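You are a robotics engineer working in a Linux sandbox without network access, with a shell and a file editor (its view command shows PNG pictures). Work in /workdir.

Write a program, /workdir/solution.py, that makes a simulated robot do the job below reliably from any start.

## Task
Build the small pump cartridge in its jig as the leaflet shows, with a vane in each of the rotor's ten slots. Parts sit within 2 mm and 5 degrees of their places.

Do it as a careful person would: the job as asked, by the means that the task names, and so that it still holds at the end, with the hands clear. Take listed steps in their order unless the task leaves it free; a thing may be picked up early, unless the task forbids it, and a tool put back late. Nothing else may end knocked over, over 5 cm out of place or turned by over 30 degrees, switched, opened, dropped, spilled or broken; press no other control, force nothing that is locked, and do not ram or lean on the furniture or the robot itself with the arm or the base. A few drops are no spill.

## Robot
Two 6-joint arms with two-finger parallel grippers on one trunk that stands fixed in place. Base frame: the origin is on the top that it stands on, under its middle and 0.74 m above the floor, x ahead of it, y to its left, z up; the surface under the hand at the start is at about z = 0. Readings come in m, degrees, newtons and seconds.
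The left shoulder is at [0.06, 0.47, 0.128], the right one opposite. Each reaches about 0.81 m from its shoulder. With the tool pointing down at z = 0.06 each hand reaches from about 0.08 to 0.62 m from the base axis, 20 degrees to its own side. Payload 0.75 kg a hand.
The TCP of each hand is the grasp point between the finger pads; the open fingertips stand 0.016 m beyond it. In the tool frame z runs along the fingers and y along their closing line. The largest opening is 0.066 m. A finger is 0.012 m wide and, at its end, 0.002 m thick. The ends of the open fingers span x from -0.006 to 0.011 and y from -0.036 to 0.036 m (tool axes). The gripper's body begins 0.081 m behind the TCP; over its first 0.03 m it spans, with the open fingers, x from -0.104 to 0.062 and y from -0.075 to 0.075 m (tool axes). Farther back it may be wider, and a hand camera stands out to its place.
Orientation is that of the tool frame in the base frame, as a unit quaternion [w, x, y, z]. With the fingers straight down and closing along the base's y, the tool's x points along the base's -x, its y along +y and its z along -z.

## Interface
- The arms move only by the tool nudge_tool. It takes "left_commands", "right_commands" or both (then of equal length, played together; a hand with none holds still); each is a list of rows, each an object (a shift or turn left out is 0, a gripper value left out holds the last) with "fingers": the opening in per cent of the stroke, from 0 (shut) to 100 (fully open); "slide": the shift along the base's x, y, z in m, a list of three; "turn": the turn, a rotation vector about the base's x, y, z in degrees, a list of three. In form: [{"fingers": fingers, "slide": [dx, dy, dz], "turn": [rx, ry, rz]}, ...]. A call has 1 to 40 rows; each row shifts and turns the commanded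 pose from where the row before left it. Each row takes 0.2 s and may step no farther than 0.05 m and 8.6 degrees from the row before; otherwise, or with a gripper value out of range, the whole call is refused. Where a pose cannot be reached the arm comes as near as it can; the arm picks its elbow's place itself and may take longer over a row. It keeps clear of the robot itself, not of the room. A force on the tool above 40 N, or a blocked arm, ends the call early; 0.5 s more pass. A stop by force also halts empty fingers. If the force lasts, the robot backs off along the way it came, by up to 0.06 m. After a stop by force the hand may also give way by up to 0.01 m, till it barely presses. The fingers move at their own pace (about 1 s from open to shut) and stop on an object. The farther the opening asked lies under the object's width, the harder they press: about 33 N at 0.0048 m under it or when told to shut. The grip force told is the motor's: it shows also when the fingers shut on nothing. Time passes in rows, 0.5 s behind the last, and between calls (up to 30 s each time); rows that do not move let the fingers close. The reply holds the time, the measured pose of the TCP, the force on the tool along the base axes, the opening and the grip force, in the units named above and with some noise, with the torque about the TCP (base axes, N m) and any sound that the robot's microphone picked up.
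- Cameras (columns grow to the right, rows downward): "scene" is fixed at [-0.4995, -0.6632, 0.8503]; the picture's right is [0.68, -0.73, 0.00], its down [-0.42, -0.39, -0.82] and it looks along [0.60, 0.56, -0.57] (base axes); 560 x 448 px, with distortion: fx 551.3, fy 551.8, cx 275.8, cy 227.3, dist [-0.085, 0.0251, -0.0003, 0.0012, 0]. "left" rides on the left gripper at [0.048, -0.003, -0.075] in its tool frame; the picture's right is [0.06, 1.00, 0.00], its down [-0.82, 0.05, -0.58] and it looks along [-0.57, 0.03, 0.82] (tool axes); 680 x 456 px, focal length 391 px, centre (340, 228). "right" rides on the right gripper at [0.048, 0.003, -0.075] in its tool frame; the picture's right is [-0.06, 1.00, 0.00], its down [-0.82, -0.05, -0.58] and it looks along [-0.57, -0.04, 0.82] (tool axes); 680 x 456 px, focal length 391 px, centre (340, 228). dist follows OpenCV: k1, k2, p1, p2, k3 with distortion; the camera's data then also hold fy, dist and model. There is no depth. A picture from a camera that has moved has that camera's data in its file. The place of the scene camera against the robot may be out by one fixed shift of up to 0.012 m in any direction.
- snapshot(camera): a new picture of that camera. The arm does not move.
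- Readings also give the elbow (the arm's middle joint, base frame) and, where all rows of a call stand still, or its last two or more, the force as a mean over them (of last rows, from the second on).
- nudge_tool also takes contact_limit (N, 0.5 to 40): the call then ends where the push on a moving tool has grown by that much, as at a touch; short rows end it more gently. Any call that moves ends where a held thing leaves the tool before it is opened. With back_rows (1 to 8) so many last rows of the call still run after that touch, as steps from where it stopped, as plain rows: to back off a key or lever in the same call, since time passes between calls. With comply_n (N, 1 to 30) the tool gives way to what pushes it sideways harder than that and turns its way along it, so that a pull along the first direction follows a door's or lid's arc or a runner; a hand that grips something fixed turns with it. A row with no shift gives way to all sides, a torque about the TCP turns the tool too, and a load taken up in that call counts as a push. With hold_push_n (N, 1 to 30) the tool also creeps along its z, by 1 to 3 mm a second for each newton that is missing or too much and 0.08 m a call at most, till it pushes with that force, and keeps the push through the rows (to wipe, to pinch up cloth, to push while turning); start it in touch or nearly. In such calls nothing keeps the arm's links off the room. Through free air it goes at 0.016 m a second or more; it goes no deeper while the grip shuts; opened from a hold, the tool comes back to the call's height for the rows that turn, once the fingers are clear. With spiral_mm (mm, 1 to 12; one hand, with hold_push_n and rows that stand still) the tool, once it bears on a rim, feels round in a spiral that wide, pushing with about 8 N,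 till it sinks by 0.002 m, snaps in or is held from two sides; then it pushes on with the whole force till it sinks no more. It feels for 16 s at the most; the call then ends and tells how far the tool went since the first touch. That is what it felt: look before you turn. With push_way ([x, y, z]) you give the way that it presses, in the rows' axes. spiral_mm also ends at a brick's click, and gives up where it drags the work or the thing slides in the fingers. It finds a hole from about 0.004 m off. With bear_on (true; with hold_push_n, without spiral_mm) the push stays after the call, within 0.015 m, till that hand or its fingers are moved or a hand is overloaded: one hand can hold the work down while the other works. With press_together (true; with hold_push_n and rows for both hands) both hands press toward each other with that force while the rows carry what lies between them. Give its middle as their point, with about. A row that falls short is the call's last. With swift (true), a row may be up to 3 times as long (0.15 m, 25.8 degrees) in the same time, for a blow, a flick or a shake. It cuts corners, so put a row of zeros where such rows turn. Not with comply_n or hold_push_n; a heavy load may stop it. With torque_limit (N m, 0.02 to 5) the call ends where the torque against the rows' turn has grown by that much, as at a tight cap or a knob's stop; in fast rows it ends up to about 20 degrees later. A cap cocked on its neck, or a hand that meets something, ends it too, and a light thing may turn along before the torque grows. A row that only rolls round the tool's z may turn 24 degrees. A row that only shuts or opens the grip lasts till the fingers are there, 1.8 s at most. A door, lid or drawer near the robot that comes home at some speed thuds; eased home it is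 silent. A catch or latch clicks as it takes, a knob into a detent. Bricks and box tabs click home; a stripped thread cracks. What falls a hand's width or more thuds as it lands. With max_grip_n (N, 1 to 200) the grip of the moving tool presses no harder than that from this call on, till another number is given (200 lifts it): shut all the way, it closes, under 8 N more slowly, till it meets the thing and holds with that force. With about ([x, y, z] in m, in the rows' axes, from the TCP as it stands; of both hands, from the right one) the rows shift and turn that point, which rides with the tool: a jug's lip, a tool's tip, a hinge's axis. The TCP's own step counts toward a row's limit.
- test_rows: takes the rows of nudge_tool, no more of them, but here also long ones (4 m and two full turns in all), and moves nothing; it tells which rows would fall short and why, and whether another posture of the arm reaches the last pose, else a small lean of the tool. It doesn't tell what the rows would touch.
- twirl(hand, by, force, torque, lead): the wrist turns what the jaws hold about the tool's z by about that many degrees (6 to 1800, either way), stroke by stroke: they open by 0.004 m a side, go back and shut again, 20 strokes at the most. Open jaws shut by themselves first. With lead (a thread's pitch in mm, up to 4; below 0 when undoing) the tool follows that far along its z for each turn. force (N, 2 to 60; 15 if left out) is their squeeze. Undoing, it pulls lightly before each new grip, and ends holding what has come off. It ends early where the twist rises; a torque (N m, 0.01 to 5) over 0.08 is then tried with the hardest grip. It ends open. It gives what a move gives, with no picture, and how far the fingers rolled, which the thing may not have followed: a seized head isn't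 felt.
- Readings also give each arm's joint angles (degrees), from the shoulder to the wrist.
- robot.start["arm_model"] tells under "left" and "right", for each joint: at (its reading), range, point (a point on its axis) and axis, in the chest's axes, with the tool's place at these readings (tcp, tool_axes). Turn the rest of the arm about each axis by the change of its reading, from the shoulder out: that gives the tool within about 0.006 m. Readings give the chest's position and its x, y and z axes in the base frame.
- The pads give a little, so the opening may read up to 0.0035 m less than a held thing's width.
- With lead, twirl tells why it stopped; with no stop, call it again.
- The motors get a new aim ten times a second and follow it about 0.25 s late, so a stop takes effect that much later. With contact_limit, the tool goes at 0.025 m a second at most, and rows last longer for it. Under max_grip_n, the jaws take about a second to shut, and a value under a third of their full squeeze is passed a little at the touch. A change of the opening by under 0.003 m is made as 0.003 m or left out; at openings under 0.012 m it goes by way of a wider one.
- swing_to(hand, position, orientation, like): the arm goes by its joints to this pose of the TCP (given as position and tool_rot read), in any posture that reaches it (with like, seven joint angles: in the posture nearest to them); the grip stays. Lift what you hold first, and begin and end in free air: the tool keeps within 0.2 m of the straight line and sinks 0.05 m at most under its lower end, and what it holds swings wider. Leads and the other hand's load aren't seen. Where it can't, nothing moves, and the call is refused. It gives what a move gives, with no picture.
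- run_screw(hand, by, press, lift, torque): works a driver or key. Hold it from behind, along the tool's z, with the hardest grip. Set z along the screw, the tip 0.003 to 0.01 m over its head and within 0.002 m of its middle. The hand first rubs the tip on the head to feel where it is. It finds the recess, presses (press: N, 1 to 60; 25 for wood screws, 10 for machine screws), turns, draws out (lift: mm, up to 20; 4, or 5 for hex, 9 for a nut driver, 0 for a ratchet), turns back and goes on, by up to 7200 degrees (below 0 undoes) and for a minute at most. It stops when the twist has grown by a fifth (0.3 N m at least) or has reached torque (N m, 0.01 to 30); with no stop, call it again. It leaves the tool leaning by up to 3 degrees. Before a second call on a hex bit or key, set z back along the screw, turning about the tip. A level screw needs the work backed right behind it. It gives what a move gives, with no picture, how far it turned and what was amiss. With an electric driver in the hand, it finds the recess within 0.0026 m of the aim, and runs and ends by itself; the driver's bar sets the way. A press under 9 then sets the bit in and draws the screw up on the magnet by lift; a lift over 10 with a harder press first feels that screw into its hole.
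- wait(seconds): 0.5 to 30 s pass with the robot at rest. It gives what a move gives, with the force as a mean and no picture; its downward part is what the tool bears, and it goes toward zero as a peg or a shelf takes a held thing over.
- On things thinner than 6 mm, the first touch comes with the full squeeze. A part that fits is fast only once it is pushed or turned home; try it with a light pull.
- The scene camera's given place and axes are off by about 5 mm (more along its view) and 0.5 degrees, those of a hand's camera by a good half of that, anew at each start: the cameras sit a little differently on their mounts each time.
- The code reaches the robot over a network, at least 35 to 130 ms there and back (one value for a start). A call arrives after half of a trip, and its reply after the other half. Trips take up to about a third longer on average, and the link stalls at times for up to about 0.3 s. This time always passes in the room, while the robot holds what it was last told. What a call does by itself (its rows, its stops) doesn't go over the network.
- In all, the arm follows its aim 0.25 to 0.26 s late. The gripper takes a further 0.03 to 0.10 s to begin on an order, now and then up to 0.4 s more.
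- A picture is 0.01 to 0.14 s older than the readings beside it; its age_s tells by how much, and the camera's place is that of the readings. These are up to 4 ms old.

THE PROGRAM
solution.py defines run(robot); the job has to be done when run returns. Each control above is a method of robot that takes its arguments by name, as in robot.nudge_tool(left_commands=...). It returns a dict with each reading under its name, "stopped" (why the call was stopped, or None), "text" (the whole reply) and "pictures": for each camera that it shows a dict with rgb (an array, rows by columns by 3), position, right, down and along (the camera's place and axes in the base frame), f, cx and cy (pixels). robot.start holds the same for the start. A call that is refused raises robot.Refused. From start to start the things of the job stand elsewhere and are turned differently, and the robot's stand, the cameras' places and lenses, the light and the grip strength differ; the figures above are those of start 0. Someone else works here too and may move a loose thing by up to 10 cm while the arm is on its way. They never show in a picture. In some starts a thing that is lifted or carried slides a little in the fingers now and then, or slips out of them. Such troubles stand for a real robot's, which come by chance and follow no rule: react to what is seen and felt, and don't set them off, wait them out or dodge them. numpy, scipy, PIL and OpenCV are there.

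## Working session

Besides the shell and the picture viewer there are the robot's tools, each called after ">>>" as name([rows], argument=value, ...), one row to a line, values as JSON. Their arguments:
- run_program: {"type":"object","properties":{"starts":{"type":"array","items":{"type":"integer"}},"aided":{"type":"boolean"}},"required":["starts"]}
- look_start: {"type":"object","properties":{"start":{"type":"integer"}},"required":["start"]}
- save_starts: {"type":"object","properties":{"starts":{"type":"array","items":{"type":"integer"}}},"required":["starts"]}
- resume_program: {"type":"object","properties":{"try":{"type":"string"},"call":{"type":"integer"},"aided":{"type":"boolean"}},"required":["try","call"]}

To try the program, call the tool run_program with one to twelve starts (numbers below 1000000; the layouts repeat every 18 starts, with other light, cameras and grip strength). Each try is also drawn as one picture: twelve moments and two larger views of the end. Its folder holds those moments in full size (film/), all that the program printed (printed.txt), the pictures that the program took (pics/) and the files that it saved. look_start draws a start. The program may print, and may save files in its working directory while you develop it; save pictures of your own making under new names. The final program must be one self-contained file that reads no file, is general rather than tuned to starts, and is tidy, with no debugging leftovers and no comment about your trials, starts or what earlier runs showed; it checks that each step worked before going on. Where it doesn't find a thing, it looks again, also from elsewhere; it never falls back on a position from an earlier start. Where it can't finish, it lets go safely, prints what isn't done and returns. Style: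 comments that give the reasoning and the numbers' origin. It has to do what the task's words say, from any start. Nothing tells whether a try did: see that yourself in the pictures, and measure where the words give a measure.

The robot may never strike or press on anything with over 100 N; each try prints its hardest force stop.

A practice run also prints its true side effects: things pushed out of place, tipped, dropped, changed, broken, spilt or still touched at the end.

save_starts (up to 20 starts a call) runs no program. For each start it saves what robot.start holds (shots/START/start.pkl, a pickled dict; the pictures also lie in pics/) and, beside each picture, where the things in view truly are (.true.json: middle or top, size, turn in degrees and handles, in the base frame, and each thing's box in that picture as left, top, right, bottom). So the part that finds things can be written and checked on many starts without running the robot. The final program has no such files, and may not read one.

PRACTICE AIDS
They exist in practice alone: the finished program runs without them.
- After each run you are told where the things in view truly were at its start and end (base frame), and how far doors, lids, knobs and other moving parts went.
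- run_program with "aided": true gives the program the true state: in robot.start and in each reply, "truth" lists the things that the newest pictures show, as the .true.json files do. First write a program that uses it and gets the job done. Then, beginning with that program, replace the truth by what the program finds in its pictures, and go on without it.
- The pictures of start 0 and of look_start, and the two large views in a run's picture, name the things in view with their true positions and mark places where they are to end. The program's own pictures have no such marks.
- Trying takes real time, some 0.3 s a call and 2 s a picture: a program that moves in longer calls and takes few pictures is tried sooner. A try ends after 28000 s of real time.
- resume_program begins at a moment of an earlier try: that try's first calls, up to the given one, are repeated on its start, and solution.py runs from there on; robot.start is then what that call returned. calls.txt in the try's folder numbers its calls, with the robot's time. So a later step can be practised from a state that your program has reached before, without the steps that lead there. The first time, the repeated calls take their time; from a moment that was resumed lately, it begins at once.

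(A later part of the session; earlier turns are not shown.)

View /workdir/pics/m1.png

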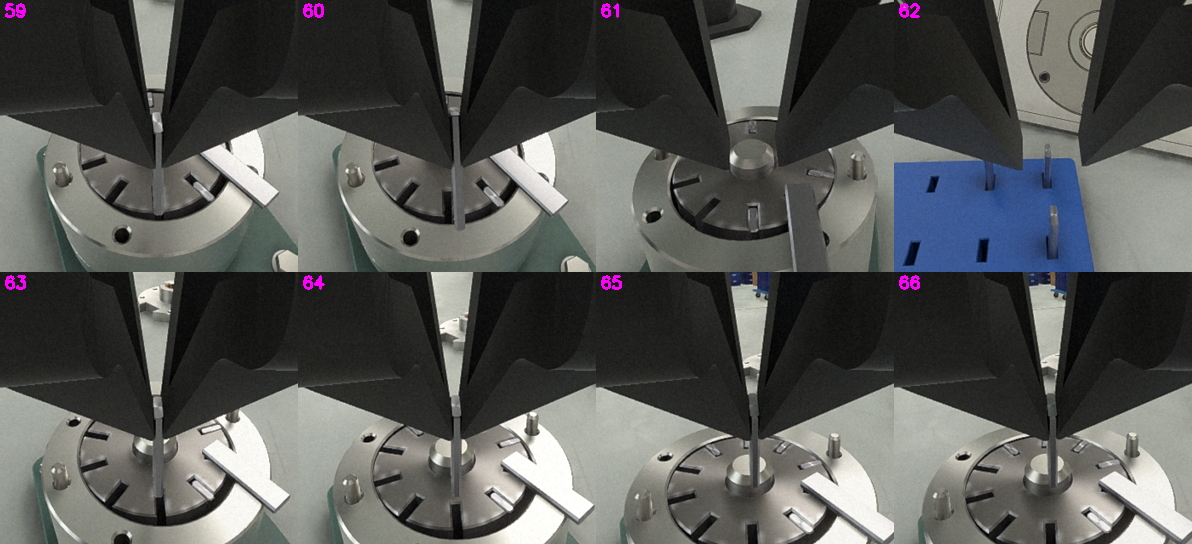

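```bash
cd /workdir && wc -l src/*.py dev/*.py dev/*.sh && cat src/a_head.py src/b_shapes.py src/c_vision.py
```

```text
   107 src/a_head.py
   187 src/b_shapes.py
   183 src/c_vision.py
   271 src/d_arm.py
   117 src/e_bench.py
   271 src/f_parts.py
   210 src/g_vanes.py
    51 dev/base.py
     7 dev/crop.py
    11 dev/e1.py
    23 dev/e2.py
    21 dev/e3.py
    15 dev/e4.py
    33 dev/e5.py
    25 dev/e6.py
    43 dev/e7.py
    16 dev/g1.py
    20 dev/g2.py
    14 dev/g3.py
    10 dev/g4.py
    52 dev/g5.py
    26 dev/g6.py
   142 dev/geo.py
    57 dev/harness.py
    20 dev/i1.py
    12 dev/i2.py
    19 dev/i3.py
    13 dev/i4.py
    13 dev/layouts.py
    27 dev/lib.py
    19 dev/mont.py
    12 dev/plot.py
    22 dev/s1.py
     9 dev/s2.py
    28 dev/s3.py
    10 dev/show.py
    18 dev/t1.py
     8 dev/t2.py
    20 dev/t3.py
     6 dev/t4.py
     9 dev/t5.py
    27 dev/u1.py
    18 dev/u2.py
    21 dev/u3.py
    30 dev/u4.py
    16 dev/vs.py
    12 dev/x1.py
    16 dev/x2.py
    14 dev/x3.py
    25 dev/x4.py
    36 dev/x5.py
    15 dev/x6.py
    17 dev/x7.py
     5 dev/build.sh
     2 dev/sum.sh
  2431 total
"""Builds the small pump cartridge: rotor, cam ring, ten vanes, inlet cover.

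Lengths are in mm and angles in degrees; poses are 4x4 matrices in the base frame.
"""
import copy
from collections import namedtuple

import cv2
import numpy as np
from scipy.optimize import least_squares
from scipy.spatial.transform import Rotation

UP = np.array([0.0, 0.0, 1.0])


class Trouble(Exception):
    """A step that could not be done."""


class Slip(Trouble):
    """What a hand held has left it."""


# ---------------------------------------------------------------- poses

def rot(vector):
    """Rotation matrix of a rotation vector in degrees."""
    return cv2.Rodrigues(np.radians(np.asarray(vector, float)))[0]


def rotvec(matrix):
    return Rotation.from_matrix(matrix[:3, :3]).as_rotvec(degrees=True)


def pose(place=(0, 0, 0), axes=None):
    T = np.eye(4)
    T[:3, 3] = place
    if axes is not None:
        T[:3, :3] = axes
    return T


def level(place, yaw):
    """An upright pose."""
    return pose(place, rot(UP * yaw))


def inv(T):
    return pose(-T[:3, :3].T @ T[:3, 3], T[:3, :3].T)


def apply(T, points):
    return np.asarray(points, float) @ T[:3, :3].T + T[:3, 3]


def nudged(T, twist):
    """T shifted by twist[:3] and turned about its own origin by twist[3:], along the outer axes."""
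    return pose(T[:3, 3] + twist[:3], rot(twist[3:]) @ T[:3, :3])


def twist_to(T, goal):
    """The twist with which nudged() takes T to goal."""
    return np.r_[goal[:3, 3] - T[:3, 3], rotvec(goal[:3, :3] @ T[:3, :3].T)]


def raised(T, height):
    return pose(T[:3, 3] + UP * height, T[:3, :3])


def upright(T):
    return level(T[:3, 3], yaw_of(T))


def yaw_of(T):
    return np.degrees(np.arctan2(T[1, 0] - T[0, 1], T[0, 0] + T[1, 1]))


def tilt_of(T):
    return np.degrees(np.arccos(np.clip(T[2, 2], -1, 1)))


def wrap(angle, period=360.0):
    return (angle + period / 2) % period - period / 2


def polar(radius, angle, z=0.0):
    return np.array([radius * np.cos(np.radians(angle)), radius * np.sin(np.radians(angle)), z])


def bearing(vector):
    return np.degrees(np.arctan2(vector[1], vector[0]))


def norm(vector):
    return float(np.linalg.norm(vector))


def unit(vectors):
    return vectors / np.maximum(np.linalg.norm(vectors, axis=-1, keepdims=True), 1e-9)


def pointing_down(yaw, lean=0.0):
    """Tool axes with the fingers down. The camera then looks along the bearing yaw;
    a positive lean swings the fingertips back under it, so that it looks more steeply."""
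    return rot(UP * yaw) @ rot([0, 180 + lean, 0])



# ---------------------------------------------------------------- what the things look like
# All sizes were measured in close pictures from many sides. Each thing has its origin in
# the middle of its underside; x runs through the dowel pins (or their holes, or a slot).

JIG_TOP = 14.0
PLATE_TOP = 32.0
SHAFT_TOP = 73.0
PIN_TOP = 75.0
PIN_X = 38.8
BODY = 34.0                       # height of the rotor, the ring and the vanes
STACK_TOP = PLATE_TOP + BODY
ROTOR_RADIUS = 31.0
SLOT_PITCH = 36.0
SLOT_FOOT = 20.7                  # radius at which a slot begins
RING_RADIUS = 46.0
RING_BORE = (31.7, 34.5)          # half axes of the cam
BOSS_RADIUS, BOSS_TOP = 18.3, 28.0
VANE_WIDTH, VANE_THICKNESS = 9.6, 2.8
BLOCK_TOP = 16.0
POCKETS = [np.array([x, y, 4.0]) for x in (-19.0, 19.0) for y in (-60.0, -30.0, 0.0, 30.0, 60.0)]
BOLT_HOLES = [polar(40.0, angle)[:2] for angle in (48, 132, 228, 312)]
PIN_HOLES = [(-PIN_X, 0.0), (PIN_X, 0.0)]
FINGERTIP = np.array([3.5, 0.0, 15.3])   # middle of the pads' end, in the tool frame

# edges: rows of (point, tangent, dark), where dark is 1 if the left side is the darker one,
#     -1 if the right side is, and 0 if that depends on the light
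# posts: upright cylinders (x, y, radius, from z, to z), whose outline depends on the viewer
# solid: tells which points lie inside, so that hidden edges are left out
# faces: heights of the edges that are seen from anywhere above, used in searching
# period: the turn after which the thing looks the same
Shape = namedtuple("Shape", "name edges posts solid faces period")


def arc(radius, z, centre=(0, 0), span=(0, 360), dark=0, spacing=2.0):
    """Edge samples on a level circle or ellipse, anticlockwise."""
    a, b = np.broadcast_to(radius, 2)
    count = max(3, int(np.radians(span[1] - span[0]) * a / spacing))
    t = np.radians(span[0] + (span[1] - span[0]) * (np.arange(count) + 0.5) / count)
    points = np.c_[centre[0] + a * np.cos(t), centre[1] + b * np.sin(t), np.full(count, z)]
    return np.c_[points, unit(np.c_[-a * np.sin(t), b * np.cos(t), 0 * t]), np.full(count, dark)]


def line(start, end, dark=0, spacing=2.0):
    start, way = np.array(start, float), np.subtract(end, start)
    count = max(2, int(norm(way) / spacing))
    points = start + np.outer((np.arange(count) + 0.5) / count, way)
    return np.c_[points, np.tile(unit(way), (count, 1)), np.full(count, dark)]


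def rectangle(half_x, half_y, z, corner, dark=0, spacing=2.0):
    """The four sides of a level rectangle without its corners, anticlockwise."""
    sides = [line([half_x, corner - half_y, z], [half_x, half_y - corner, z], dark, spacing),
             line([half_x - corner, half_y, z], [corner - half_x, half_y, z], dark, spacing)]
    return repeated(sides, (0, 180))


def moved(edges, T):
    return np.c_[apply(T, edges[:, :3]), edges[:, 3:6] @ T[:3, :3].T, edges[:, 6]]


def repeated(pieces, angles):
    return np.vstack([moved(np.vstack(pieces), level((0, 0, 0), angle)) for angle in angles])


def in_post(points, radius, top, centre=(0, 0), bottom=-1.0):
    """Solids are kept 0.3 mm small, so that they do not hide their own edges."""
    x, y, z = np.moveaxis(points, -1, 0)
    return (np.hypot(x - centre[0], y - centre[1]) < radius - 0.3) & (z > bottom) & (z < top - 0.3)


def in_box(points, half_x, half_y, top):
    x, y, z = np.moveaxis(points, -1, 0)
    return (abs(x) < half_x - 0.3) & (abs(y) < half_y - 0.3) & (z > 0.3) & (z < top - 0.3)


def plate_shape():
    port = [arc(34.3, PLATE_TOP, span=(25, 65), dark=1), arc(31.3, PLATE_TOP, span=(25, 65), dark=-1),
            arc(1.5, PLATE_TOP, polar(32.8, 64.9), (95, 215), dark=1),
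            arc(1.5, PLATE_TOP, polar(32.8, 25.1), (235, 355), dark=1)]
    edges = [arc(45.66, PLATE_TOP, spacing=3), arc(6.24, SHAFT_TOP), repeated(port, (0, 90, 180, 270))]
    edges += [arc(2.08, PLATE_TOP, hole, dark=1, spacing=1.3) for hole in BOLT_HOLES]
    edges += [arc(1.6, PIN_TOP, pin, spacing=1.2) for pin in PIN_HOLES]
    posts = [(0, 0, 8.64, PLATE_TOP + 3, SHAFT_TOP - 3)]
    posts += [(x, y, 2.41, PLATE_TOP + 3, PIN_TOP - 2) for x, y in PIN_HOLES]

    def solid(p):
        return (in_post(p, RING_RADIUS - 0.3, PLATE_TOP) | in_post(p, 8.4, SHAFT_TOP - 1)
                | in_post(abs(p), 2.2, PIN_TOP - 1, PIN_HOLES[1]))
    return Shape("plate", np.vstack(edges), posts, solid, (PLATE_TOP,), 180)


def jig_shape():
    """The plate with the jig's foot. The plate can turn a little in it, so this is only for finding it."""
    foot = rectangle(51.7, 64.7, JIG_TOP, corner=12, spacing=4)
    return PLATE._replace(name="jig", edges=np.vstack([PLATE.edges, foot]), faces=(JIG_TOP, PLATE_TOP))


def rotor_shape():
    half = 1.9
    sector = [arc(30.65, BODY, span=(5, 31)), arc(ROTOR_RADIUS, 0, span=(5, 31), spacing=4),
              line([SLOT_FOOT, 1.4, BODY], [SLOT_FOOT, -1.4, BODY], spacing=0.9),
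              line([SLOT_FOOT + 0.7, -half, BODY], [30, -half, BODY], spacing=1.2),
              line([30, half, BODY], [SLOT_FOOT + 0.7, half, BODY], spacing=1.2)]
    edges = np.vstack([arc(9.5, BODY), repeated(sector, np.arange(10) * SLOT_PITCH)])
    return Shape("rotor", edges, [(0, 0, ROTOR_RADIUS, 2, BODY - 2)],
                 lambda p: in_post(p, ROTOR_RADIUS - 0.3, BODY), (BODY,), SLOT_PITCH)


def ring_shape():
    edges = [arc(45.6, BODY, spacing=3), arc(RING_RADIUS, 0, spacing=5),
             arc((32.4, 35.15), BODY, spacing=3), arc(RING_BORE, 0, spacing=5)]
    edges += [arc(2.8, BODY, hole, dark=1, spacing=1.2) for hole in BOLT_HOLES + PIN_HOLES]

    def solid(p):
        in_bore = np.hypot(p[..., 0] / RING_BORE[0], p[..., 1] / RING_BORE[1]) < 1.02
        return in_post(p, RING_RADIUS - 0.3, BODY) & ~in_bore
    return Shape("ring", np.vstack(edges), [(0, 0, RING_RADIUS, 2, BODY - 2)], solid, (BODY,), 180)


def filled_ring_shape():
    """The ring round the rotor: the gap between them is nearly black, and hides the bore's wall."""
    edges = [arc(45.6, BODY, spacing=3), arc(RING_RADIUS, 0, spacing=5), arc((31.9, 34.7), BODY - 0.5, dark=1)]
    edges += [arc(2.4, BODY - 0.4, hole, dark=1, spacing=1.2) for hole in BOLT_HOLES]
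    edges += [arc(2.8, BODY, hole, spacing=1.2) for hole in PIN_HOLES]
    return RING._replace(edges=np.vstack(edges), solid=lambda p: in_post(p, RING_RADIUS - 0.3, BODY - 0.8))


def cover_shape():
    top, notch_x, notch_y = 12.0, 13.8, 34.7
    half = [arc(45.7, top, span=(-70, 70), spacing=3), arc(RING_RADIUS, 0, span=(-70, 70), spacing=5),
            line([-12, notch_y, top], [12, notch_y, top])]
    half += [line([x, notch_y + 0.5, top], [x, 43, top], spacing=1.4) for x in (-notch_x, notch_x)]
    edges = [repeated(half, (0, 180)), arc(BOSS_RADIUS - 0.3, BOSS_TOP, spacing=3),
             arc(BOSS_RADIUS, top, spacing=4), arc(11.0, BOSS_TOP, spacing=3), arc(9.0, BOSS_TOP, spacing=3)]
    edges += [arc(2.8, top, hole, dark=1, spacing=1.2) for hole in BOLT_HOLES + PIN_HOLES]

    def solid(p):
        in_notch = (abs(p[..., 0]) < notch_x + 0.3) & (abs(p[..., 1]) > notch_y - 0.3)
        return in_post(p, RING_RADIUS - 0.3, top) & ~in_notch | in_post(p, BOSS_RADIUS - 0.3, BOSS_TOP)
    return Shape("cover", np.vstack(edges), [(0, 0, BOSS_RADIUS, top + 1, BOSS_TOP - 1)], solid,
                 (top, BOSS_TOP), 180)


def block_shape():
    mouth = rectangle(5.75, 2.5, BLOCK_TOP, corner=0.6)
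    edges = [rectangle(36, 77, BLOCK_TOP, corner=7, spacing=3), rectangle(36, 77, 0, corner=7, dark=1, spacing=4)]
    edges += [moved(mouth, pose([x, y, 0])) for x, y, _ in POCKETS]
    return Shape("block", np.vstack(edges), [], lambda p: in_box(p, 36, 77, BLOCK_TOP), (BLOCK_TOP,), 180)


def vane_shape():
    x, y = VANE_WIDTH / 2, VANE_THICKNESS / 2
    edges = [rectangle(x, y, z, corner=0.4, spacing=0.6) for z in (0, BODY)]
    edges += [line([i, j, 1], [i, j, BODY - 1], spacing=1.5) for i in (-x, x) for j in (-y, y)]
    return Shape("vane", np.vstack(edges), [], lambda p: in_box(p, x, y, BODY), (BODY,), 180)


def combined(bodies):
    """One shape for upright bodies (shape, pose) that sit on each other, the uppermost last."""
    edges = np.vstack([moved(shape.edges, T) for shape, T in bodies])
    posts = [(*apply(T, [x, y, 0])[:2], radius, low + T[2, 3], high + T[2, 3])
             for shape, T in bodies for x, y, radius, low, high in shape.posts]
    top, seat = bodies[-1]
    return Shape("jig", edges, posts, lambda p: np.any([shape.solid(apply(inv(T), p)) for shape, T in bodies], 0),
                 tuple(z + seat[2, 3] for z in top.faces), 180)


def finger_corners(opening, side):
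    """Corners of a finger's outline as its own camera sees it, in the tool frame."""
    corners = np.array([[-17.93, 4.56, -30.0], [-1.52, 0, 15.3], [8.48, 0, 15.3], [8.48, 1.55, 15.3],
                        [14.39, 15.33, -15.0]])
    return (corners + [0, opening / 2, 0]) * [1, side, 1]


def finger_shape(opening):
    edges = []
    for side in (-1, 1):
        corners = finger_corners(opening, side)
        for a, b, spacing in zip(corners, corners[1:], (1.6, 0.6, 0.5, 1.2)):
            edges.append(line(a + 0.12 * (b - a), b - 0.12 * (b - a), dark=-side, spacing=spacing))
    return Shape("fingers", np.vstack(edges), [], lambda p: np.zeros(p.shape[:-1], bool), (), 360)


PLATE, ROTOR, RING, COVER = plate_shape(), rotor_shape(), ring_shape(), cover_shape()
JIG, FILLED_RING, BLOCK, VANE = jig_shape(), filled_ring_shape(), block_shape(), vane_shape()


# ---------------------------------------------------------------- finding things in a picture

Sighting = namedtuple("Sighting", "pose score seen")   # score: how well the edges agree, 0 to 1


class View:
    """A picture from a hand's camera, with the pose of that camera."""

    def __init__(self, picture, tool, mount, opening):
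        self.rgb = picture["rgb"].astype(np.float32)
        self.smooth = cv2.GaussianBlur(self.rgb, (0, 0), 0.7)
        self.focal = picture["f"]
        self.middle = np.array([picture["cx"], picture["cy"]]) - 0.5
        self.size = np.array(self.rgb.shape[1::-1])
        self.tool, self.mount = tool, mount
        self.free = np.ones(self.rgb.shape[:2], np.uint8)
        if opening is not None:
            self.mask_fingers(opening)

    @property
    def camera(self):
        return self.tool @ self.mount

    def foreseen(self, tool):
        """The same view from another pose of the tool, to tell what would be seen from there."""
        view = copy.copy(self)
        view.tool = tool
        return view

    def mask_fingers(self, opening):
        """Each finger hides a wedge, and its carriage all that lies beside and below that."""
        for side in (-1, 1):
            corners = finger_corners(opening, side)
            outline = self.project(apply(self.tool, corners))
            root = outline[-2] + 1.9 * (outline[-1] - outline[-2])
            outward = 900 * unit(self.project(apply(self.tool, corners[-1] + [0, side, 0])) - outline[-1])
            polygon = np.vstack([outline[1] + 3 * (outline[0] - outline[1]), outline[1:-1], root,
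                                 root + outward, root + outward + [0, 900]])
            cv2.fillPoly(self.free, [np.round(polygon).astype(np.int32)], 0)
        self.free = cv2.erode(self.free, np.ones((5, 5), np.uint8))

    def project(self, points):
        local = apply(inv(self.camera), points)
        return local[..., :2] / np.maximum(local[..., 2:], 1.0) * self.focal + self.middle

    def shows(self, pixels, border=3):
        inside = ((pixels > border) & (pixels < self.size - 1 - border)).all(-1)
        column, row = np.moveaxis(np.clip(pixels, 0, self.size - 1).astype(int), -1, 0)
        return inside & (self.free[row, column] > 0)

    def colours(self, pixels, picture=None):
        pixels = pixels.astype(np.float32)
        return cv2.remap(self.smooth if picture is None else picture, pixels[..., 0], pixels[..., 1],
                         cv2.INTER_CUBIC, borderMode=cv2.BORDER_REPLICATE)

    def unhidden(self, points, bodies):
        """Which points have a clear line to the camera past the bodies (shape, pose)."""
        ways = unit(self.camera[:3, 3] - points)
        clear = self.shows(self.project(points))
        for shape, T in bodies:
            first = np.maximum(((apply(T, UP * 20) - points) * ways).sum(1) - 55, 0)
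            rays = points[:, None] + (first[:, None] + np.r_[1.2, 2, 3, 4.5, 6:110:2])[..., None] * ways[:, None]
            clear[clear] = ~shape.solid(apply(inv(T), rays[clear])).any(1)
        return clear

    def outline(self, shape, T, others=()):
        """The edge samples that should be seen: their points in the thing's frame, their
        pixels, the direction to their left in the picture and their dark side."""
        edges = [shape.edges]
        eye = apply(inv(T), self.camera[:3, 3])
        for x, y, radius, low, high in shape.posts:
            way = eye[:2] - (x, y)
            spread = np.degrees(np.arccos(min(1.0, radius / norm(way))))
            for angle in bearing(way) + np.array([-spread, spread]):
                foot = polar(radius, angle) + (x, y, 0)
                edges.append(line(foot + UP * low, foot + UP * high, spacing=3))
        edges = np.vstack(edges)
        edges = edges[self.unhidden(apply(T, edges[:, :3]), [(shape, T), *others])]
        pixels = self.project(apply(T, edges[:, :3]))
        along = unit(self.project(apply(T, edges[:, :3] + 0.1 * edges[:, 3:6])) - pixels)
        return edges[:, :3], pixels, along[:, ::-1] * [1, -1], edges[:, 6]

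    def nearest_edges(self, pixels, normals, dark, reach):
        """Offset and contrast of the best edge within reach pixels across each sample."""
        across = np.arange(-reach - 1, reach + 1.01, 0.5)
        spots = pixels[:, None] + across[:, None] * normals[:, None]
        colours = self.colours(spots)
        slope = colours[:, 2:] - colours[:, :-2]
        contrast = np.linalg.norm(slope, axis=2) * (slope.sum(2) * dark[:, None] <= 0)
        before, here, after = contrast[:, :-2], contrast[:, 1:-1], contrast[:, 2:]
        across = across[2:-2]
        peaks = (here >= before) & (here >= after) & self.shows(spots[:, 2:-2], 1)
        merit = np.sqrt(here) * peaks * np.exp(-0.5 * (across / (0.8 * reach)) ** 2)
        best = np.arange(len(pixels)), merit.argmax(1)
        bend = np.minimum(before[best] - 2 * here[best] + after[best], -1e-6)
        offset = across[best[1]] + 0.5 * np.clip(0.5 * (before[best] - after[best]) / bend, -0.5, 0.5)
        return offset, here[best] * (merit[best] > 0)

    def agreement(self, pixels, normals, dark):
        """The share of samples that lie on an edge of their own direction, less those across one."""
        offset, contrast = self.nearest_edges(pixels, normals, dark, 2.5)
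        spots = pixels + offset[:, None] * normals
        along = normals[:, ::-1] * [1, -1]
        sides = self.colours(spots[:, None] + 0.5 * np.stack([along, -along], 1))
        lengthwise = ((sides[:, 0] - sides[:, 1]) ** 2).sum(1)
        straight = (contrast ** 2 - lengthwise) / (contrast ** 2 + lengthwise + 25)
        return float(np.mean(straight * np.exp(-0.5 * offset ** 2)))

    def fit(self, shape, guess, slack, others=(), reaches=(6, 4, 3, 2, 2), start=None):
        """Pulls a thing's outline onto the picture's edges. slack holds how far the pose may
        lie from the guess: along and about the guess's own x, y and z."""
        T = guess if start is None else start
        stiffness = 1.0 / np.square(slack)
        for reach in reaches:
            points, pixels, normals, dark = self.outline(shape, T, others)
            if len(points) < 12:
                return Sighting(T, 0.0, 0)
            offset, contrast = self.nearest_edges(pixels, normals, dark, reach)
            found = pixels + offset[:, None] * normals
            trust = np.clip((contrast - 4) / 20, 0, 1)

            def misses(twist):
                return ((self.project(apply(guess @ nudged(np.eye(4), twist), points)) - found) * normals).sum(1)
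            twist = twist_to(np.eye(4), inv(guess) @ T)
            miss = misses(twist)
            slopes = np.column_stack([(misses(twist + step) - miss) / 0.01 for step in 0.01 * np.eye(6)])
            change = np.zeros(6)
            for scale in (reach / 2, reach / 4, reach / 5):
                weighted = slopes.T * (trust / (1 + ((miss + slopes @ change) / scale) ** 2))
                change = -np.linalg.solve(weighted @ slopes + np.diag(stiffness), weighted @ miss + stiffness * twist)
            T = guess @ nudged(np.eye(4), twist + change)
        points, pixels, normals, dark = self.outline(shape, T, others)
        if len(points) < 12:
            return Sighting(T, 0.0, 0)
        return Sighting(T, self.agreement(pixels, normals, dark), len(points))

    def edge_directions(self, frame, z, grid):
        """The picture as seen from straight above on one plane, reduced to the direction of
        its edges: a complex number of twice that angle, so that either polarity counts."""
        x, y = np.meshgrid(grid, grid)
        pixels = self.project(apply(frame, np.dstack([x, y, np.full(x.shape, z)])))
        distance = norm(apply(frame, UP * z) - self.camera[:3, 3])
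        blurred = cv2.GaussianBlur(self.rgb, (0, 0), max(0.6, 0.45 * (grid[1] - grid[0]) * self.focal / distance))
        plan = self.colours(pixels, blurred)
        slope = (cv2.Sobel(plan, -1, 1, 0) + 1j * cv2.Sobel(plan, -1, 0, 1)) / 8
        shown = cv2.erode(self.shows(pixels).astype(np.uint8), np.ones((3, 3), np.uint8))
        return (slope ** 2).sum(2) / ((abs(slope) ** 2).sum(2) + 40) * shown

    def search(self, shape, frame, radius, yaws, count=1, cell=1.2):
        """The likeliest poses of a thing that stands on the frame's plane within radius of
        its origin, by correlating edge directions."""
        half = int((radius + np.hypot(*shape.edges[:, :2].T).max()) / cell) + 2
        size = cv2.getOptimalDFTSize(2 * half)
        grid = (np.arange(size) - half) * cell
        spectra = [np.fft.fft2(self.edge_directions(frame, z, grid)) for z in shape.faces]
        scores = []
        for yaw in yaws:
            total = 0
            for z, spectrum in zip(shape.faces, spectra):
                edges = moved(shape.edges[shape.edges[:, 2] == z], level((0, 0, 0), yaw))
                kernel = np.zeros((size, size), np.complex64)
                column, row = np.round(edges[:, :2].T / cell).astype(int)
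                np.add.at(kernel, (row, column), -(edges[:, 3] + 1j * edges[:, 4]) ** 2)
                total = total + spectrum * np.fft.fft2(kernel).conj()
            scores.append(np.fft.ifft2(total).real)
        best, best_yaw = np.max(scores, 0), np.argmax(scores, 0)
        best[np.hypot(*np.meshgrid(grid, grid)) > radius] = 0
        poses = []
        for _ in range(count):
            row, column = np.unravel_index(best.argmax(), best.shape)
            poses.append(frame @ level((grid[column], grid[row], 0), yaws[best_yaw[row, column]]))
            best[np.hypot(*np.meshgrid(grid - grid[column], grid - grid[row])) < 12] = 0
        return poses

    def find(self, shape, frame, radius, slack, yaw_range=180, others=(), count=1, cell=1.2):
        """Search, then fit; the best sighting. One that is mostly hidden counts for less."""
        reach = min(yaw_range, shape.period / 2)
        yaws = np.linspace(-reach, reach, 2 * int(reach / 3.5) + 1)
        sightings = [self.fit(shape, guess, slack, others)
                     for guess in self.search(shape, frame, radius, yaws, count, cell)]
        return max(sightings, key=lambda s: s.score * min(1.0, s.seen / (0.4 * len(shape.edges))))
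```

```bash
cd /workdir && cat src/d_arm.py src/e_bench.py
```

```text
# ---------------------------------------------------------------- the arms

JOINTS = [0, 1, 3, 4, 5, 6]       # of the seven readings, the third belongs to no joint
STROKE = 66.0
TRAVEL_HEIGHT = 150.0             # of the TCP: whatever hangs from it then clears the pins by 25 mm
# Friction: a moving joint trails its command by this much, and rests while the command is nearer.
PLAY = np.array([0.18, 0.63, 0.45, 0.22, 0.28, 0.32])
BASE_LIMIT = 77.5                 # turned a degree less than this, an arm meets the robot's body


def gripper_hull(opening):
    """Points on the outside of the gripper, in the tool frame, as the other hand's camera shows it."""
    rail = [[x, y, -81] for x in (-22, 22) for y in np.linspace(-75, 75, 7)]
    bracket = [[x, y, -102] for x in (-104, -75, -45) for y in (-40, 0, 40)]
    camera = [[x, y, z] for x, z in ((44, -68), (64, -80)) for y in (-15, 15)]
    fingers = [[x, side * (opening / 2 + y), z] for side in (-1, 1)
               for x, y, z in ((-2, 2, 15), (9, 2, 15), (-12, 15, -15), (14, 15, -15), (-20, 35, -45), (22, 35, -45))]
    return np.array(rail + bracket + camera + fingers)


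class Chain:
    """An arm's kinematics."""

    def __init__(self, model, chest):
        self.home = np.array(model["at"])[JOINTS]
        self.limits = np.array(model["range"])[JOINTS]
        self.limits[0, 1] = BASE_LIMIT
        self.limits[2, 0] += 33   # this bend in the elbow keeps 15 mm of reach in hand for the command's lead
        self.points = np.array(model["point"])[JOINTS] * 1000 + chest
        self.axes = unit(np.array(model["axis"])[JOINTS])
        self.tool = pose(np.array(model["tcp"]) * 1000 + chest,
                         Rotation.from_matrix(np.array(model["tool_axes"]).T).as_matrix())
        self.shoulder = self.points[1]

    def forward(self, angles):
        """The tool's pose and its Jacobian."""
        T, points, axes = np.eye(4), [], []
        for point, axis, change in zip(self.points, self.axes, angles - self.home):
            points.append(apply(T, point))
            axes.append(T[:3, :3] @ axis)
            turn = rot(axis * change)
            T = T @ pose(point - turn @ point, turn)
        T = T @ self.tool
        return T, np.vstack([np.radians(np.cross(axes, T[:3, 3] - np.array(points))).T, np.transpose(axes)])

    def solve(self, goal):
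        """Joint angles for a pose in the elbow-up posture, or None if it is out of reach."""
        angles = self.home.copy()
        swing = bearing(goal[:3, 3] - self.shoulder) - bearing(self.tool[:3, 3] - self.shoulder)
        angles[0] += wrap(swing) * self.axes[0, 2]
        T, jacobian = self.forward(angles)
        angles[5] += wrap(yaw_of(goal @ inv(T))) * np.sign(jacobian[5, 5])
        for _ in range(16):
            T, jacobian = self.forward(angles)
            miss = twist_to(T, goal)
            if norm(miss) < 0.01:
                return np.r_[angles[:5], wrap(angles[5])]
            change = np.linalg.solve(jacobian.T @ jacobian + 1e-3 * np.eye(6), jacobian.T @ miss)
            angles += change * min(1.0, 25 / abs(change).max())
        return None

    def margin(self, angles):
        """Degrees to the nearest joint limit."""
        return min((angles - self.limits[:, 0]).min(), (self.limits[:, 1] - angles).min())


class Arm:
    """One arm with its camera. self.pose is the TCP's reading, corrected by the joint offsets
    found so far. Every move is sent as the difference between a goal and that pose, so sag and
    friction make the arm stop short rather than overshoot."""

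    def __init__(self, robot, side):
        self.robot, self.side = robot, side
        self.sign = 1 if side == "left" else -1
        self.chain = Chain(robot.start["arm_model"][side], np.array(robot.start["chest position"]) * 1000)
        self.offsets, self.calibrated, self.mount_known = np.zeros(6), False, False
        self.holding = 0.0        # the opening, while something is held
        self.lead = np.zeros(6)   # how far each joint's command is ahead of it, apart from the sag
        along = unit(np.array([-0.5738, 0.0345 * self.sign, 0.8183]))
        down = unit(np.cross(along, [0.06 * self.sign, 0.9982, 0]))
        self.mount = pose([47.6, -2.9 * self.sign, -75.7], np.array([np.cross(down, along), down, along]).T)
        self.note(robot.start)
        self.calibrate_mount(robot.start["pictures"][side])

    def note(self, reply):
        w, x, y, z = reply[f"{self.side}_tool_rot"]
        self.reading = pose(np.array(reply[f"{self.side}_position"]) * 1000,
                            Rotation.from_quat([x, y, z, w]).as_matrix())
        self.angles = np.array(reply[f"{self.side}_joint angles"])[JOINTS]
        self.opening = reply[f"{self.side}_gripper_width"] * 1000
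        self.force = np.array(reply[f"{self.side}_force"])
        self.stopped = reply["stopped"] or next((reply[key] for key in reply if "out of reach" in key), None)
        self.reply = reply  #D

    def corrected(self, reading, angles, offsets):
        return reading @ inv(self.chain.forward(angles)[0]) @ self.chain.forward(angles + offsets)[0]

    @property
    def pose(self):
        return self.corrected(self.reading, self.angles, self.offsets)

    # ------------------------------------------------------------ moving

    def in_joints(self, twists):
        return np.linalg.solve(self.chain.forward(self.angles)[1], np.transpose(twists)).T

    def play(self, twists, opening=None, rest=1):
        """Sends one row for each twist, then some that stand still while the arm catches up."""
        rows = [{"slide": (twist[:3] / 1000).tolist(), "turn": twist[3:].tolist()} for twist in twists]
        rows += [{} for _ in range(rest)]
        if opening is not None:
            rows[0]["fingers"] = float(np.clip(100 * opening / STROKE, 0, 100))
            self.holding = 0.0
        before = self.reading
        for first in range(0, len(rows), 40):
            try:
                self.note(self.robot.nudge_tool(**{f"{self.side}_commands": rows[first:first + 40]}))
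            except self.robot.Refused as refusal:
                raise Trouble(f"a move was refused: {refusal}") from refusal
            if self.stopped:
                break
        self.track_lead(self.in_joints(np.reshape(twists, (-1, 6))), self.in_joints(twist_to(before, self.reading)))
        if self.opening < 0.6 * self.holding:
            self.holding = 0.0
            raise Slip("it slipped out of the fingers")

    def track_lead(self, steps, went):
        """Over a short move the readings tell the lead; over a long one the sag changes too much."""
        if self.stopped:
            self.lead = np.zeros(6)
        elif abs(steps).sum(0).max() < 3:
            lead = np.clip(self.lead + steps.sum(0) - went, -1.2 * PLAY, 1.2 * PLAY)
            self.lead = np.where(abs(went) > 0.25, (lead + PLAY * np.sign(went)) / 2, lead)
        else:
            for step in steps:
                self.lead = np.clip(self.lead + step, -PLAY, PLAY)

    def slack(self, twist):
        """The row that takes up the play of those joints that the twist is going to move."""
        wanted = self.in_joints(twist)
        way = np.sign(wanted)
        missing = way * np.maximum(PLAY - way * self.lead, 0) * np.minimum(abs(wanted) / 0.12, 1)
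        return self.chain.forward(self.angles)[1] @ missing

    def creep(self, twist, step=3.0):
        """A short, straight move, slow enough for the arm not to swing on at its end."""
        count = int(max(norm(twist[:3]) / step, norm(twist[3:]) / 3)) + 1
        self.play([self.slack(twist)] + [twist / count] * count)

    def lift(self, height):
        self.creep(np.r_[UP * height, 0, 0, 0], step=6)

    def come_down(self, goal, tolerance, tries=6):
        """Steps down to a pose, correcting sideways on the way. Turning back up would cost the
        shoulder's whole play and shake the rest, so the pose may end a little low."""
        for _ in range(tries):
            miss = twist_to(self.pose, goal)
            if norm(miss[:2]) < tolerance and miss[2] > -1.5 and norm(miss[3:]) < 1:
                break
            miss[2] = min(0.0, miss[2] if miss[2] > -4 else 0.75 * miss[2])
            self.creep(miss)

    def go(self, *goals, speed=40.0, opening=None):
        """Legs through the goals, eased in and out. A short leg is straight. A long one swings as
        the joints do, which keeps them inside their ranges, but its height changes evenly."""
        path, angles = [self.reading], self.angles
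        for goal in goals:
            end = self.chain.solve(goal)
            if end is None:
                raise Trouble(f"the {self.side} arm cannot reach {np.round(goal[:3, 3])}")
            end = end - self.offsets
            here, there = path[-1], self.chain.forward(end)[0]
            rounding = twist_to(self.chain.forward(angles)[0], here)
            way = twist_to(here, there)
            count = int(1.5 * max(norm(way[:3]) / speed, max(norm(way[3:]), *abs(end - angles)[3:]) / 7)) + 1
            for t in np.arange(1, count + 1) / count:
                t = t * t * (3 - 2 * t)
                T = nudged(self.chain.forward(angles + t * (end - angles))[0], rounding * (1 - t))
                even = slice(0 if norm(way[:2]) < 40 else 2, 3)
                T[even, 3] = here[even, 3] + t * way[even]
                path.append(T)
            angles = end
        twists = []
        for a, b in zip(path, path[1:]):
            twist = twist_to(a, b)
            parts = int(max(norm(twist[:3]) / 49, norm(twist[3:]) / 8.4)) + 1
            twists += [twist / parts] * parts
        self.play(twists, opening)

    def travel(self, goal, opening=None):
        """Up, across above everything on the bench, and down to the goal. At the edge of its
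        reach the arm may break off a row; it then goes on from there."""
        for _ in range(4):
            here = self.pose
            corners = [raised(T, TRAVEL_HEIGHT - T[2, 3]) for T in (here, goal) if T[2, 3] < TRAVEL_HEIGHT - 12]
            if norm((goal - here)[:2, 3]) < 25 and norm(rotvec(goal @ inv(here))) < 20:
                corners = []
            self.go(*[T for T in corners if self.chain.solve(T) is not None], goal, opening=opening)
            if not self.stopped or norm((goal - self.pose)[:3, 3]) < 20:
                return
        raise Trouble(f"the {self.side} arm does not get there: {self.stopped}")

    def grip(self, opening):
        """Moves the fingers alone and waits until they stand still."""
        self.play([], opening, rest=2)
        for _ in range(4):
            before = self.opening
            self.play([], rest=1)
            if abs(self.opening - before) < 0.3:
                break

    def take_hold(self, width):
        """Shuts the fingers on something of about that width."""
        self.grip(0.0)
        if abs(self.opening - width) > min(3.0, 0.6 * width):
            raise Trouble(f"the fingers shut to {self.opening:.1f} mm instead of {width:.1f} mm")
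        self.holding = self.opening

    def let_go(self, lift):
        """Opens just enough to come free, as other things may stand close by, and draws back."""
        self.grip(max(14.0, self.opening + 11))
        self.lift(lift)

    # ------------------------------------------------------------ choosing poses

    def strain(self, goal):
        """How awkward a pose is for the joints; infinite if it is out of reach."""
        angles = self.chain.solve(goal)
        if angles is None:
            return np.inf
        margin = self.chain.margin(angles - self.offsets)
        return np.inf if margin < 2.5 else 2 * max(0, 8 - margin) + 0.02 * abs(angles - self.angles).sum()

    def aimed_at(self, point, distance, yaw, lean):
        """The tool pose that shows a point in the free part of the picture, above the fingertips."""
        axes = pointing_down(yaw, lean)
        ray = self.mount[:3, :3] @ unit(np.array([0, -0.2, 1]))
        return pose(point - axes @ (self.mount[:3, 3] + distance * ray), axes)

    # ------------------------------------------------------------ seeing

    def look(self):
        self.play([])   # a picture may be older than the readings, so stand still first
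        picture = self.robot.snapshot(camera=self.side)["pictures"][self.side]
        if not self.mount_known and self.opening > STROKE - 1:
            self.calibrate_mount(picture)
        return View(picture, self.pose, self.mount, self.opening)

    def calibrate_mount(self, picture):
        """The camera sits some 2 mm differently each time; the open fingers' outline tells how."""
        view = View(picture, np.eye(4), self.mount, None)
        fingers = view.fit(finger_shape(self.opening), np.eye(4), [3, 3, 3, 0.25, 0.25, 0.25],
                           reaches=(30, 20, 12, 8, 5, 3, 2, 2))
        if fingers.score > 0.8:
            self.mount, self.mount_known = inv(fingers.pose) @ self.mount, True

    def calibrate_joints(self, records):
        """Finds the joint offsets under which all sightings of one thing agree and show it level
        on the bench. A record is a reading, its joint angles and the thing in the tool frame.
        Returns the thing's pose."""
        def misses(x):
            landmark = level(x[6:9], x[9])
            errors = [twist_to(landmark, self.corrected(reading, angles, x[:6]) @ thing) / [0.4, 0.4, 0.4, 0.3, 0.3, 0.2]
                      for reading, angles, thing in records]
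            return np.r_[np.ravel(errors), x[:6] / [1, 1, 1, 2, 2, 2], x[8] / 4]
        first = records[0][0] @ records[0][2]
        x = least_squares(misses, np.r_[self.offsets, first[:3, 3], yaw_of(first)], loss="soft_l1").x
        self.offsets = x[:6]
        return level(x[6:9], x[9])



# ---------------------------------------------------------------- keeping track of the bench

ROUGH = [20, 20, 10, 4, 4, 10]      # slack of a fit before the arm is calibrated
LEVEL = [20, 20, 5, 0.7, 0.7, 10]   # and after, for a thing that stands on the bench
WIDE = (16, 12, 8, 6, 4, 3, 2, 2)   # reaches of a fit that may start 4 mm off
GOOD = 0.55                         # true fits score 0.5 to 0.9; wrong ones that a wide search turns up, 0.5 at most
FAIR = 0.42                         # where a thing is expected and missing, the fit scores under 0.3
# Spots to look at, likely ones first; a picture from 330 mm shows about 130 mm round each.
SURVEY = {"left": [(260, 120), (260, 300), (110, 160), (390, 150), (390, 320), (110, 340), (260, 470), (400, 470)],
          "right": [(240, -100), (380, -50), (130, -150), (140, 0), (260, -250), (390, -250), (110, -320)]}
# What the gripper has to keep clear of: half sizes of a box, the radius of a rim round it, its top.
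BULK = {"jig": (0, 0, 46, PIN_TOP), "rotor": (0, 0, 31, BODY), "ring": (0, 0, 46, BODY),
        "cover": (0, 0, 46, BOSS_TOP), "block": (24, 62, 0, 38), "mast": (0, 0, 40, 500)}


class Bench:
    """Knows where things were last seen, and finds them again."""

    def __init__(self, robot):
        self.arms = [Arm(robot, "left"), Arm(robot, "right")]
        self.places = {"mast": np.eye(4)}
        self.active = None

    def park(self, arm):
        arm.play([])
        arm.travel(pose([250, 390 * arm.sign, 240], pointing_down(0)))

    def use(self, arm):
        """Sends the other arm out of the way."""
        if self.active is not arm:
            self.park(next(other for other in self.arms if other is not arm))
            self.active = arm
            arm.play([])

    def cost(self, arm, goal, opening=STROKE, ignoring=()):
        """How awkward a pose is: for the joints, and by how near the gripper comes to things.
        The leaflet leans back at the far side of the bench, so reaching there costs too."""
        hull = apply(goal, gripper_hull(opening))
        total = arm.strain(goal) + 0.5 * max(0, (hull[:, 0] - 0.5 * hull[:, 2]).max() - 370)
        for name, place in self.places.items():
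            if name not in ignoring:
                *half, rim, top = BULK[name]
                local = apply(inv(place), hull)
                beside = np.linalg.norm(np.maximum(abs(local[:, :2]) - half, 0), axis=1) - rim
                total += 4 * max(0, 15 - np.maximum(beside, local[:, 2] - top).min())
        return total

    def look_at(self, arm, point, distance, earlier=()):
        """A view of a point from a convenient pose, as unlike the earlier views as may be; or None."""
        options = []
        for lean in (10, -10, -28):
            for yaw in range(0, 360, 30):
                T = arm.aimed_at(point, distance, yaw, lean)
                apart = [norm(twist_to(T, view.tool) * [1, 1, 1, 0.5, 0.5, 0.5]) for view in earlier]
                cost = self.cost(arm, T)
                if cost < 70:
                    options.append((cost + 0.2 * abs(lean - 10) - 0.3 * min(apart + [120]), T))
        if not options:
            return None
        self.use(arm)
        arm.travel(min(options, key=lambda option: option[0])[1], opening=STROKE)
        return arm.look()

    def views_of(self, arm, point, distances):
        """Views of a point, one after another as they are asked for, each from elsewhere."""
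        views = []
        for distance in distances:
            view = self.look_at(arm, point, distance, views)
            if view is not None:
                views.append(view)
                yield view

    def spot(self, view, shape, near, radius, slack, cell):
        """Notes a thing's place if the view shows most of it, standing within radius of a point."""
        sighting = view.find(shape, level((*near[:2], 0), 0), radius, slack, count=4, cell=cell)
        found = sighting.score > GOOD and sighting.seen > 0.45 * len(shape.edges)
        if found:
            self.places[shape.name] = upright(sighting.pose)
        return found

    def survey(self, shapes):
        """Looks over the bench, spot by spot, until all the shapes are found; then once more, from
        nearer and from other sides."""
        missing, earlier = list(shapes), []
        arms = sorted(self.arms, key=lambda arm: arm is not (self.active or self.arms[0]))
        for distance in (330, 270):
            for arm in arms:
                for x, y in SURVEY[arm.side]:
                    view = self.look_at(arm, np.array([x, y, 20.0]), distance, earlier if distance < 300 else ())
                    if view is not None:
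                        earlier.append(view)
                        missing = [shape for shape in missing if not self.spot(view, shape, (x, y), 220, ROUGH, 2.0)]
                    if not missing:
                        return
        raise Trouble("cannot find the " + ", ".join(shape.name for shape in missing))

    def locate(self, arm, shape):
        """Looks for a thing round its last place, as it may have been moved; then everywhere."""
        last = self.places[shape.name][:3, 3]
        for view in self.views_of(arm, last + UP * shape.faces[-1], (200, 300, 330)):
            if self.spot(view, shape, last, 130, LEVEL, 1.5):
                return
        self.survey([shape])

    def calibrate(self, arm, shape):
        """Looks at the jig from several sides to find the arm's joint offsets."""
        records = []
        for view in self.views_of(arm, apply(self.places["jig"], UP * shape.faces[-1]), (230, 200, 190, 200, 160)):
            sighting = view.find(shape, self.places["jig"], 60, ROUGH, yaw_range=12, count=2, cell=1.5)
            if sighting.score > GOOD:
                records.append((arm.reading, arm.angles, inv(view.tool) @ sighting.pose))
                self.places["jig"] = arm.calibrate_joints(records)
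        if len(records) < 3:
            raise Trouble(f"the {arm.side} camera does not show the jig well")
        arm.calibrated = True
```

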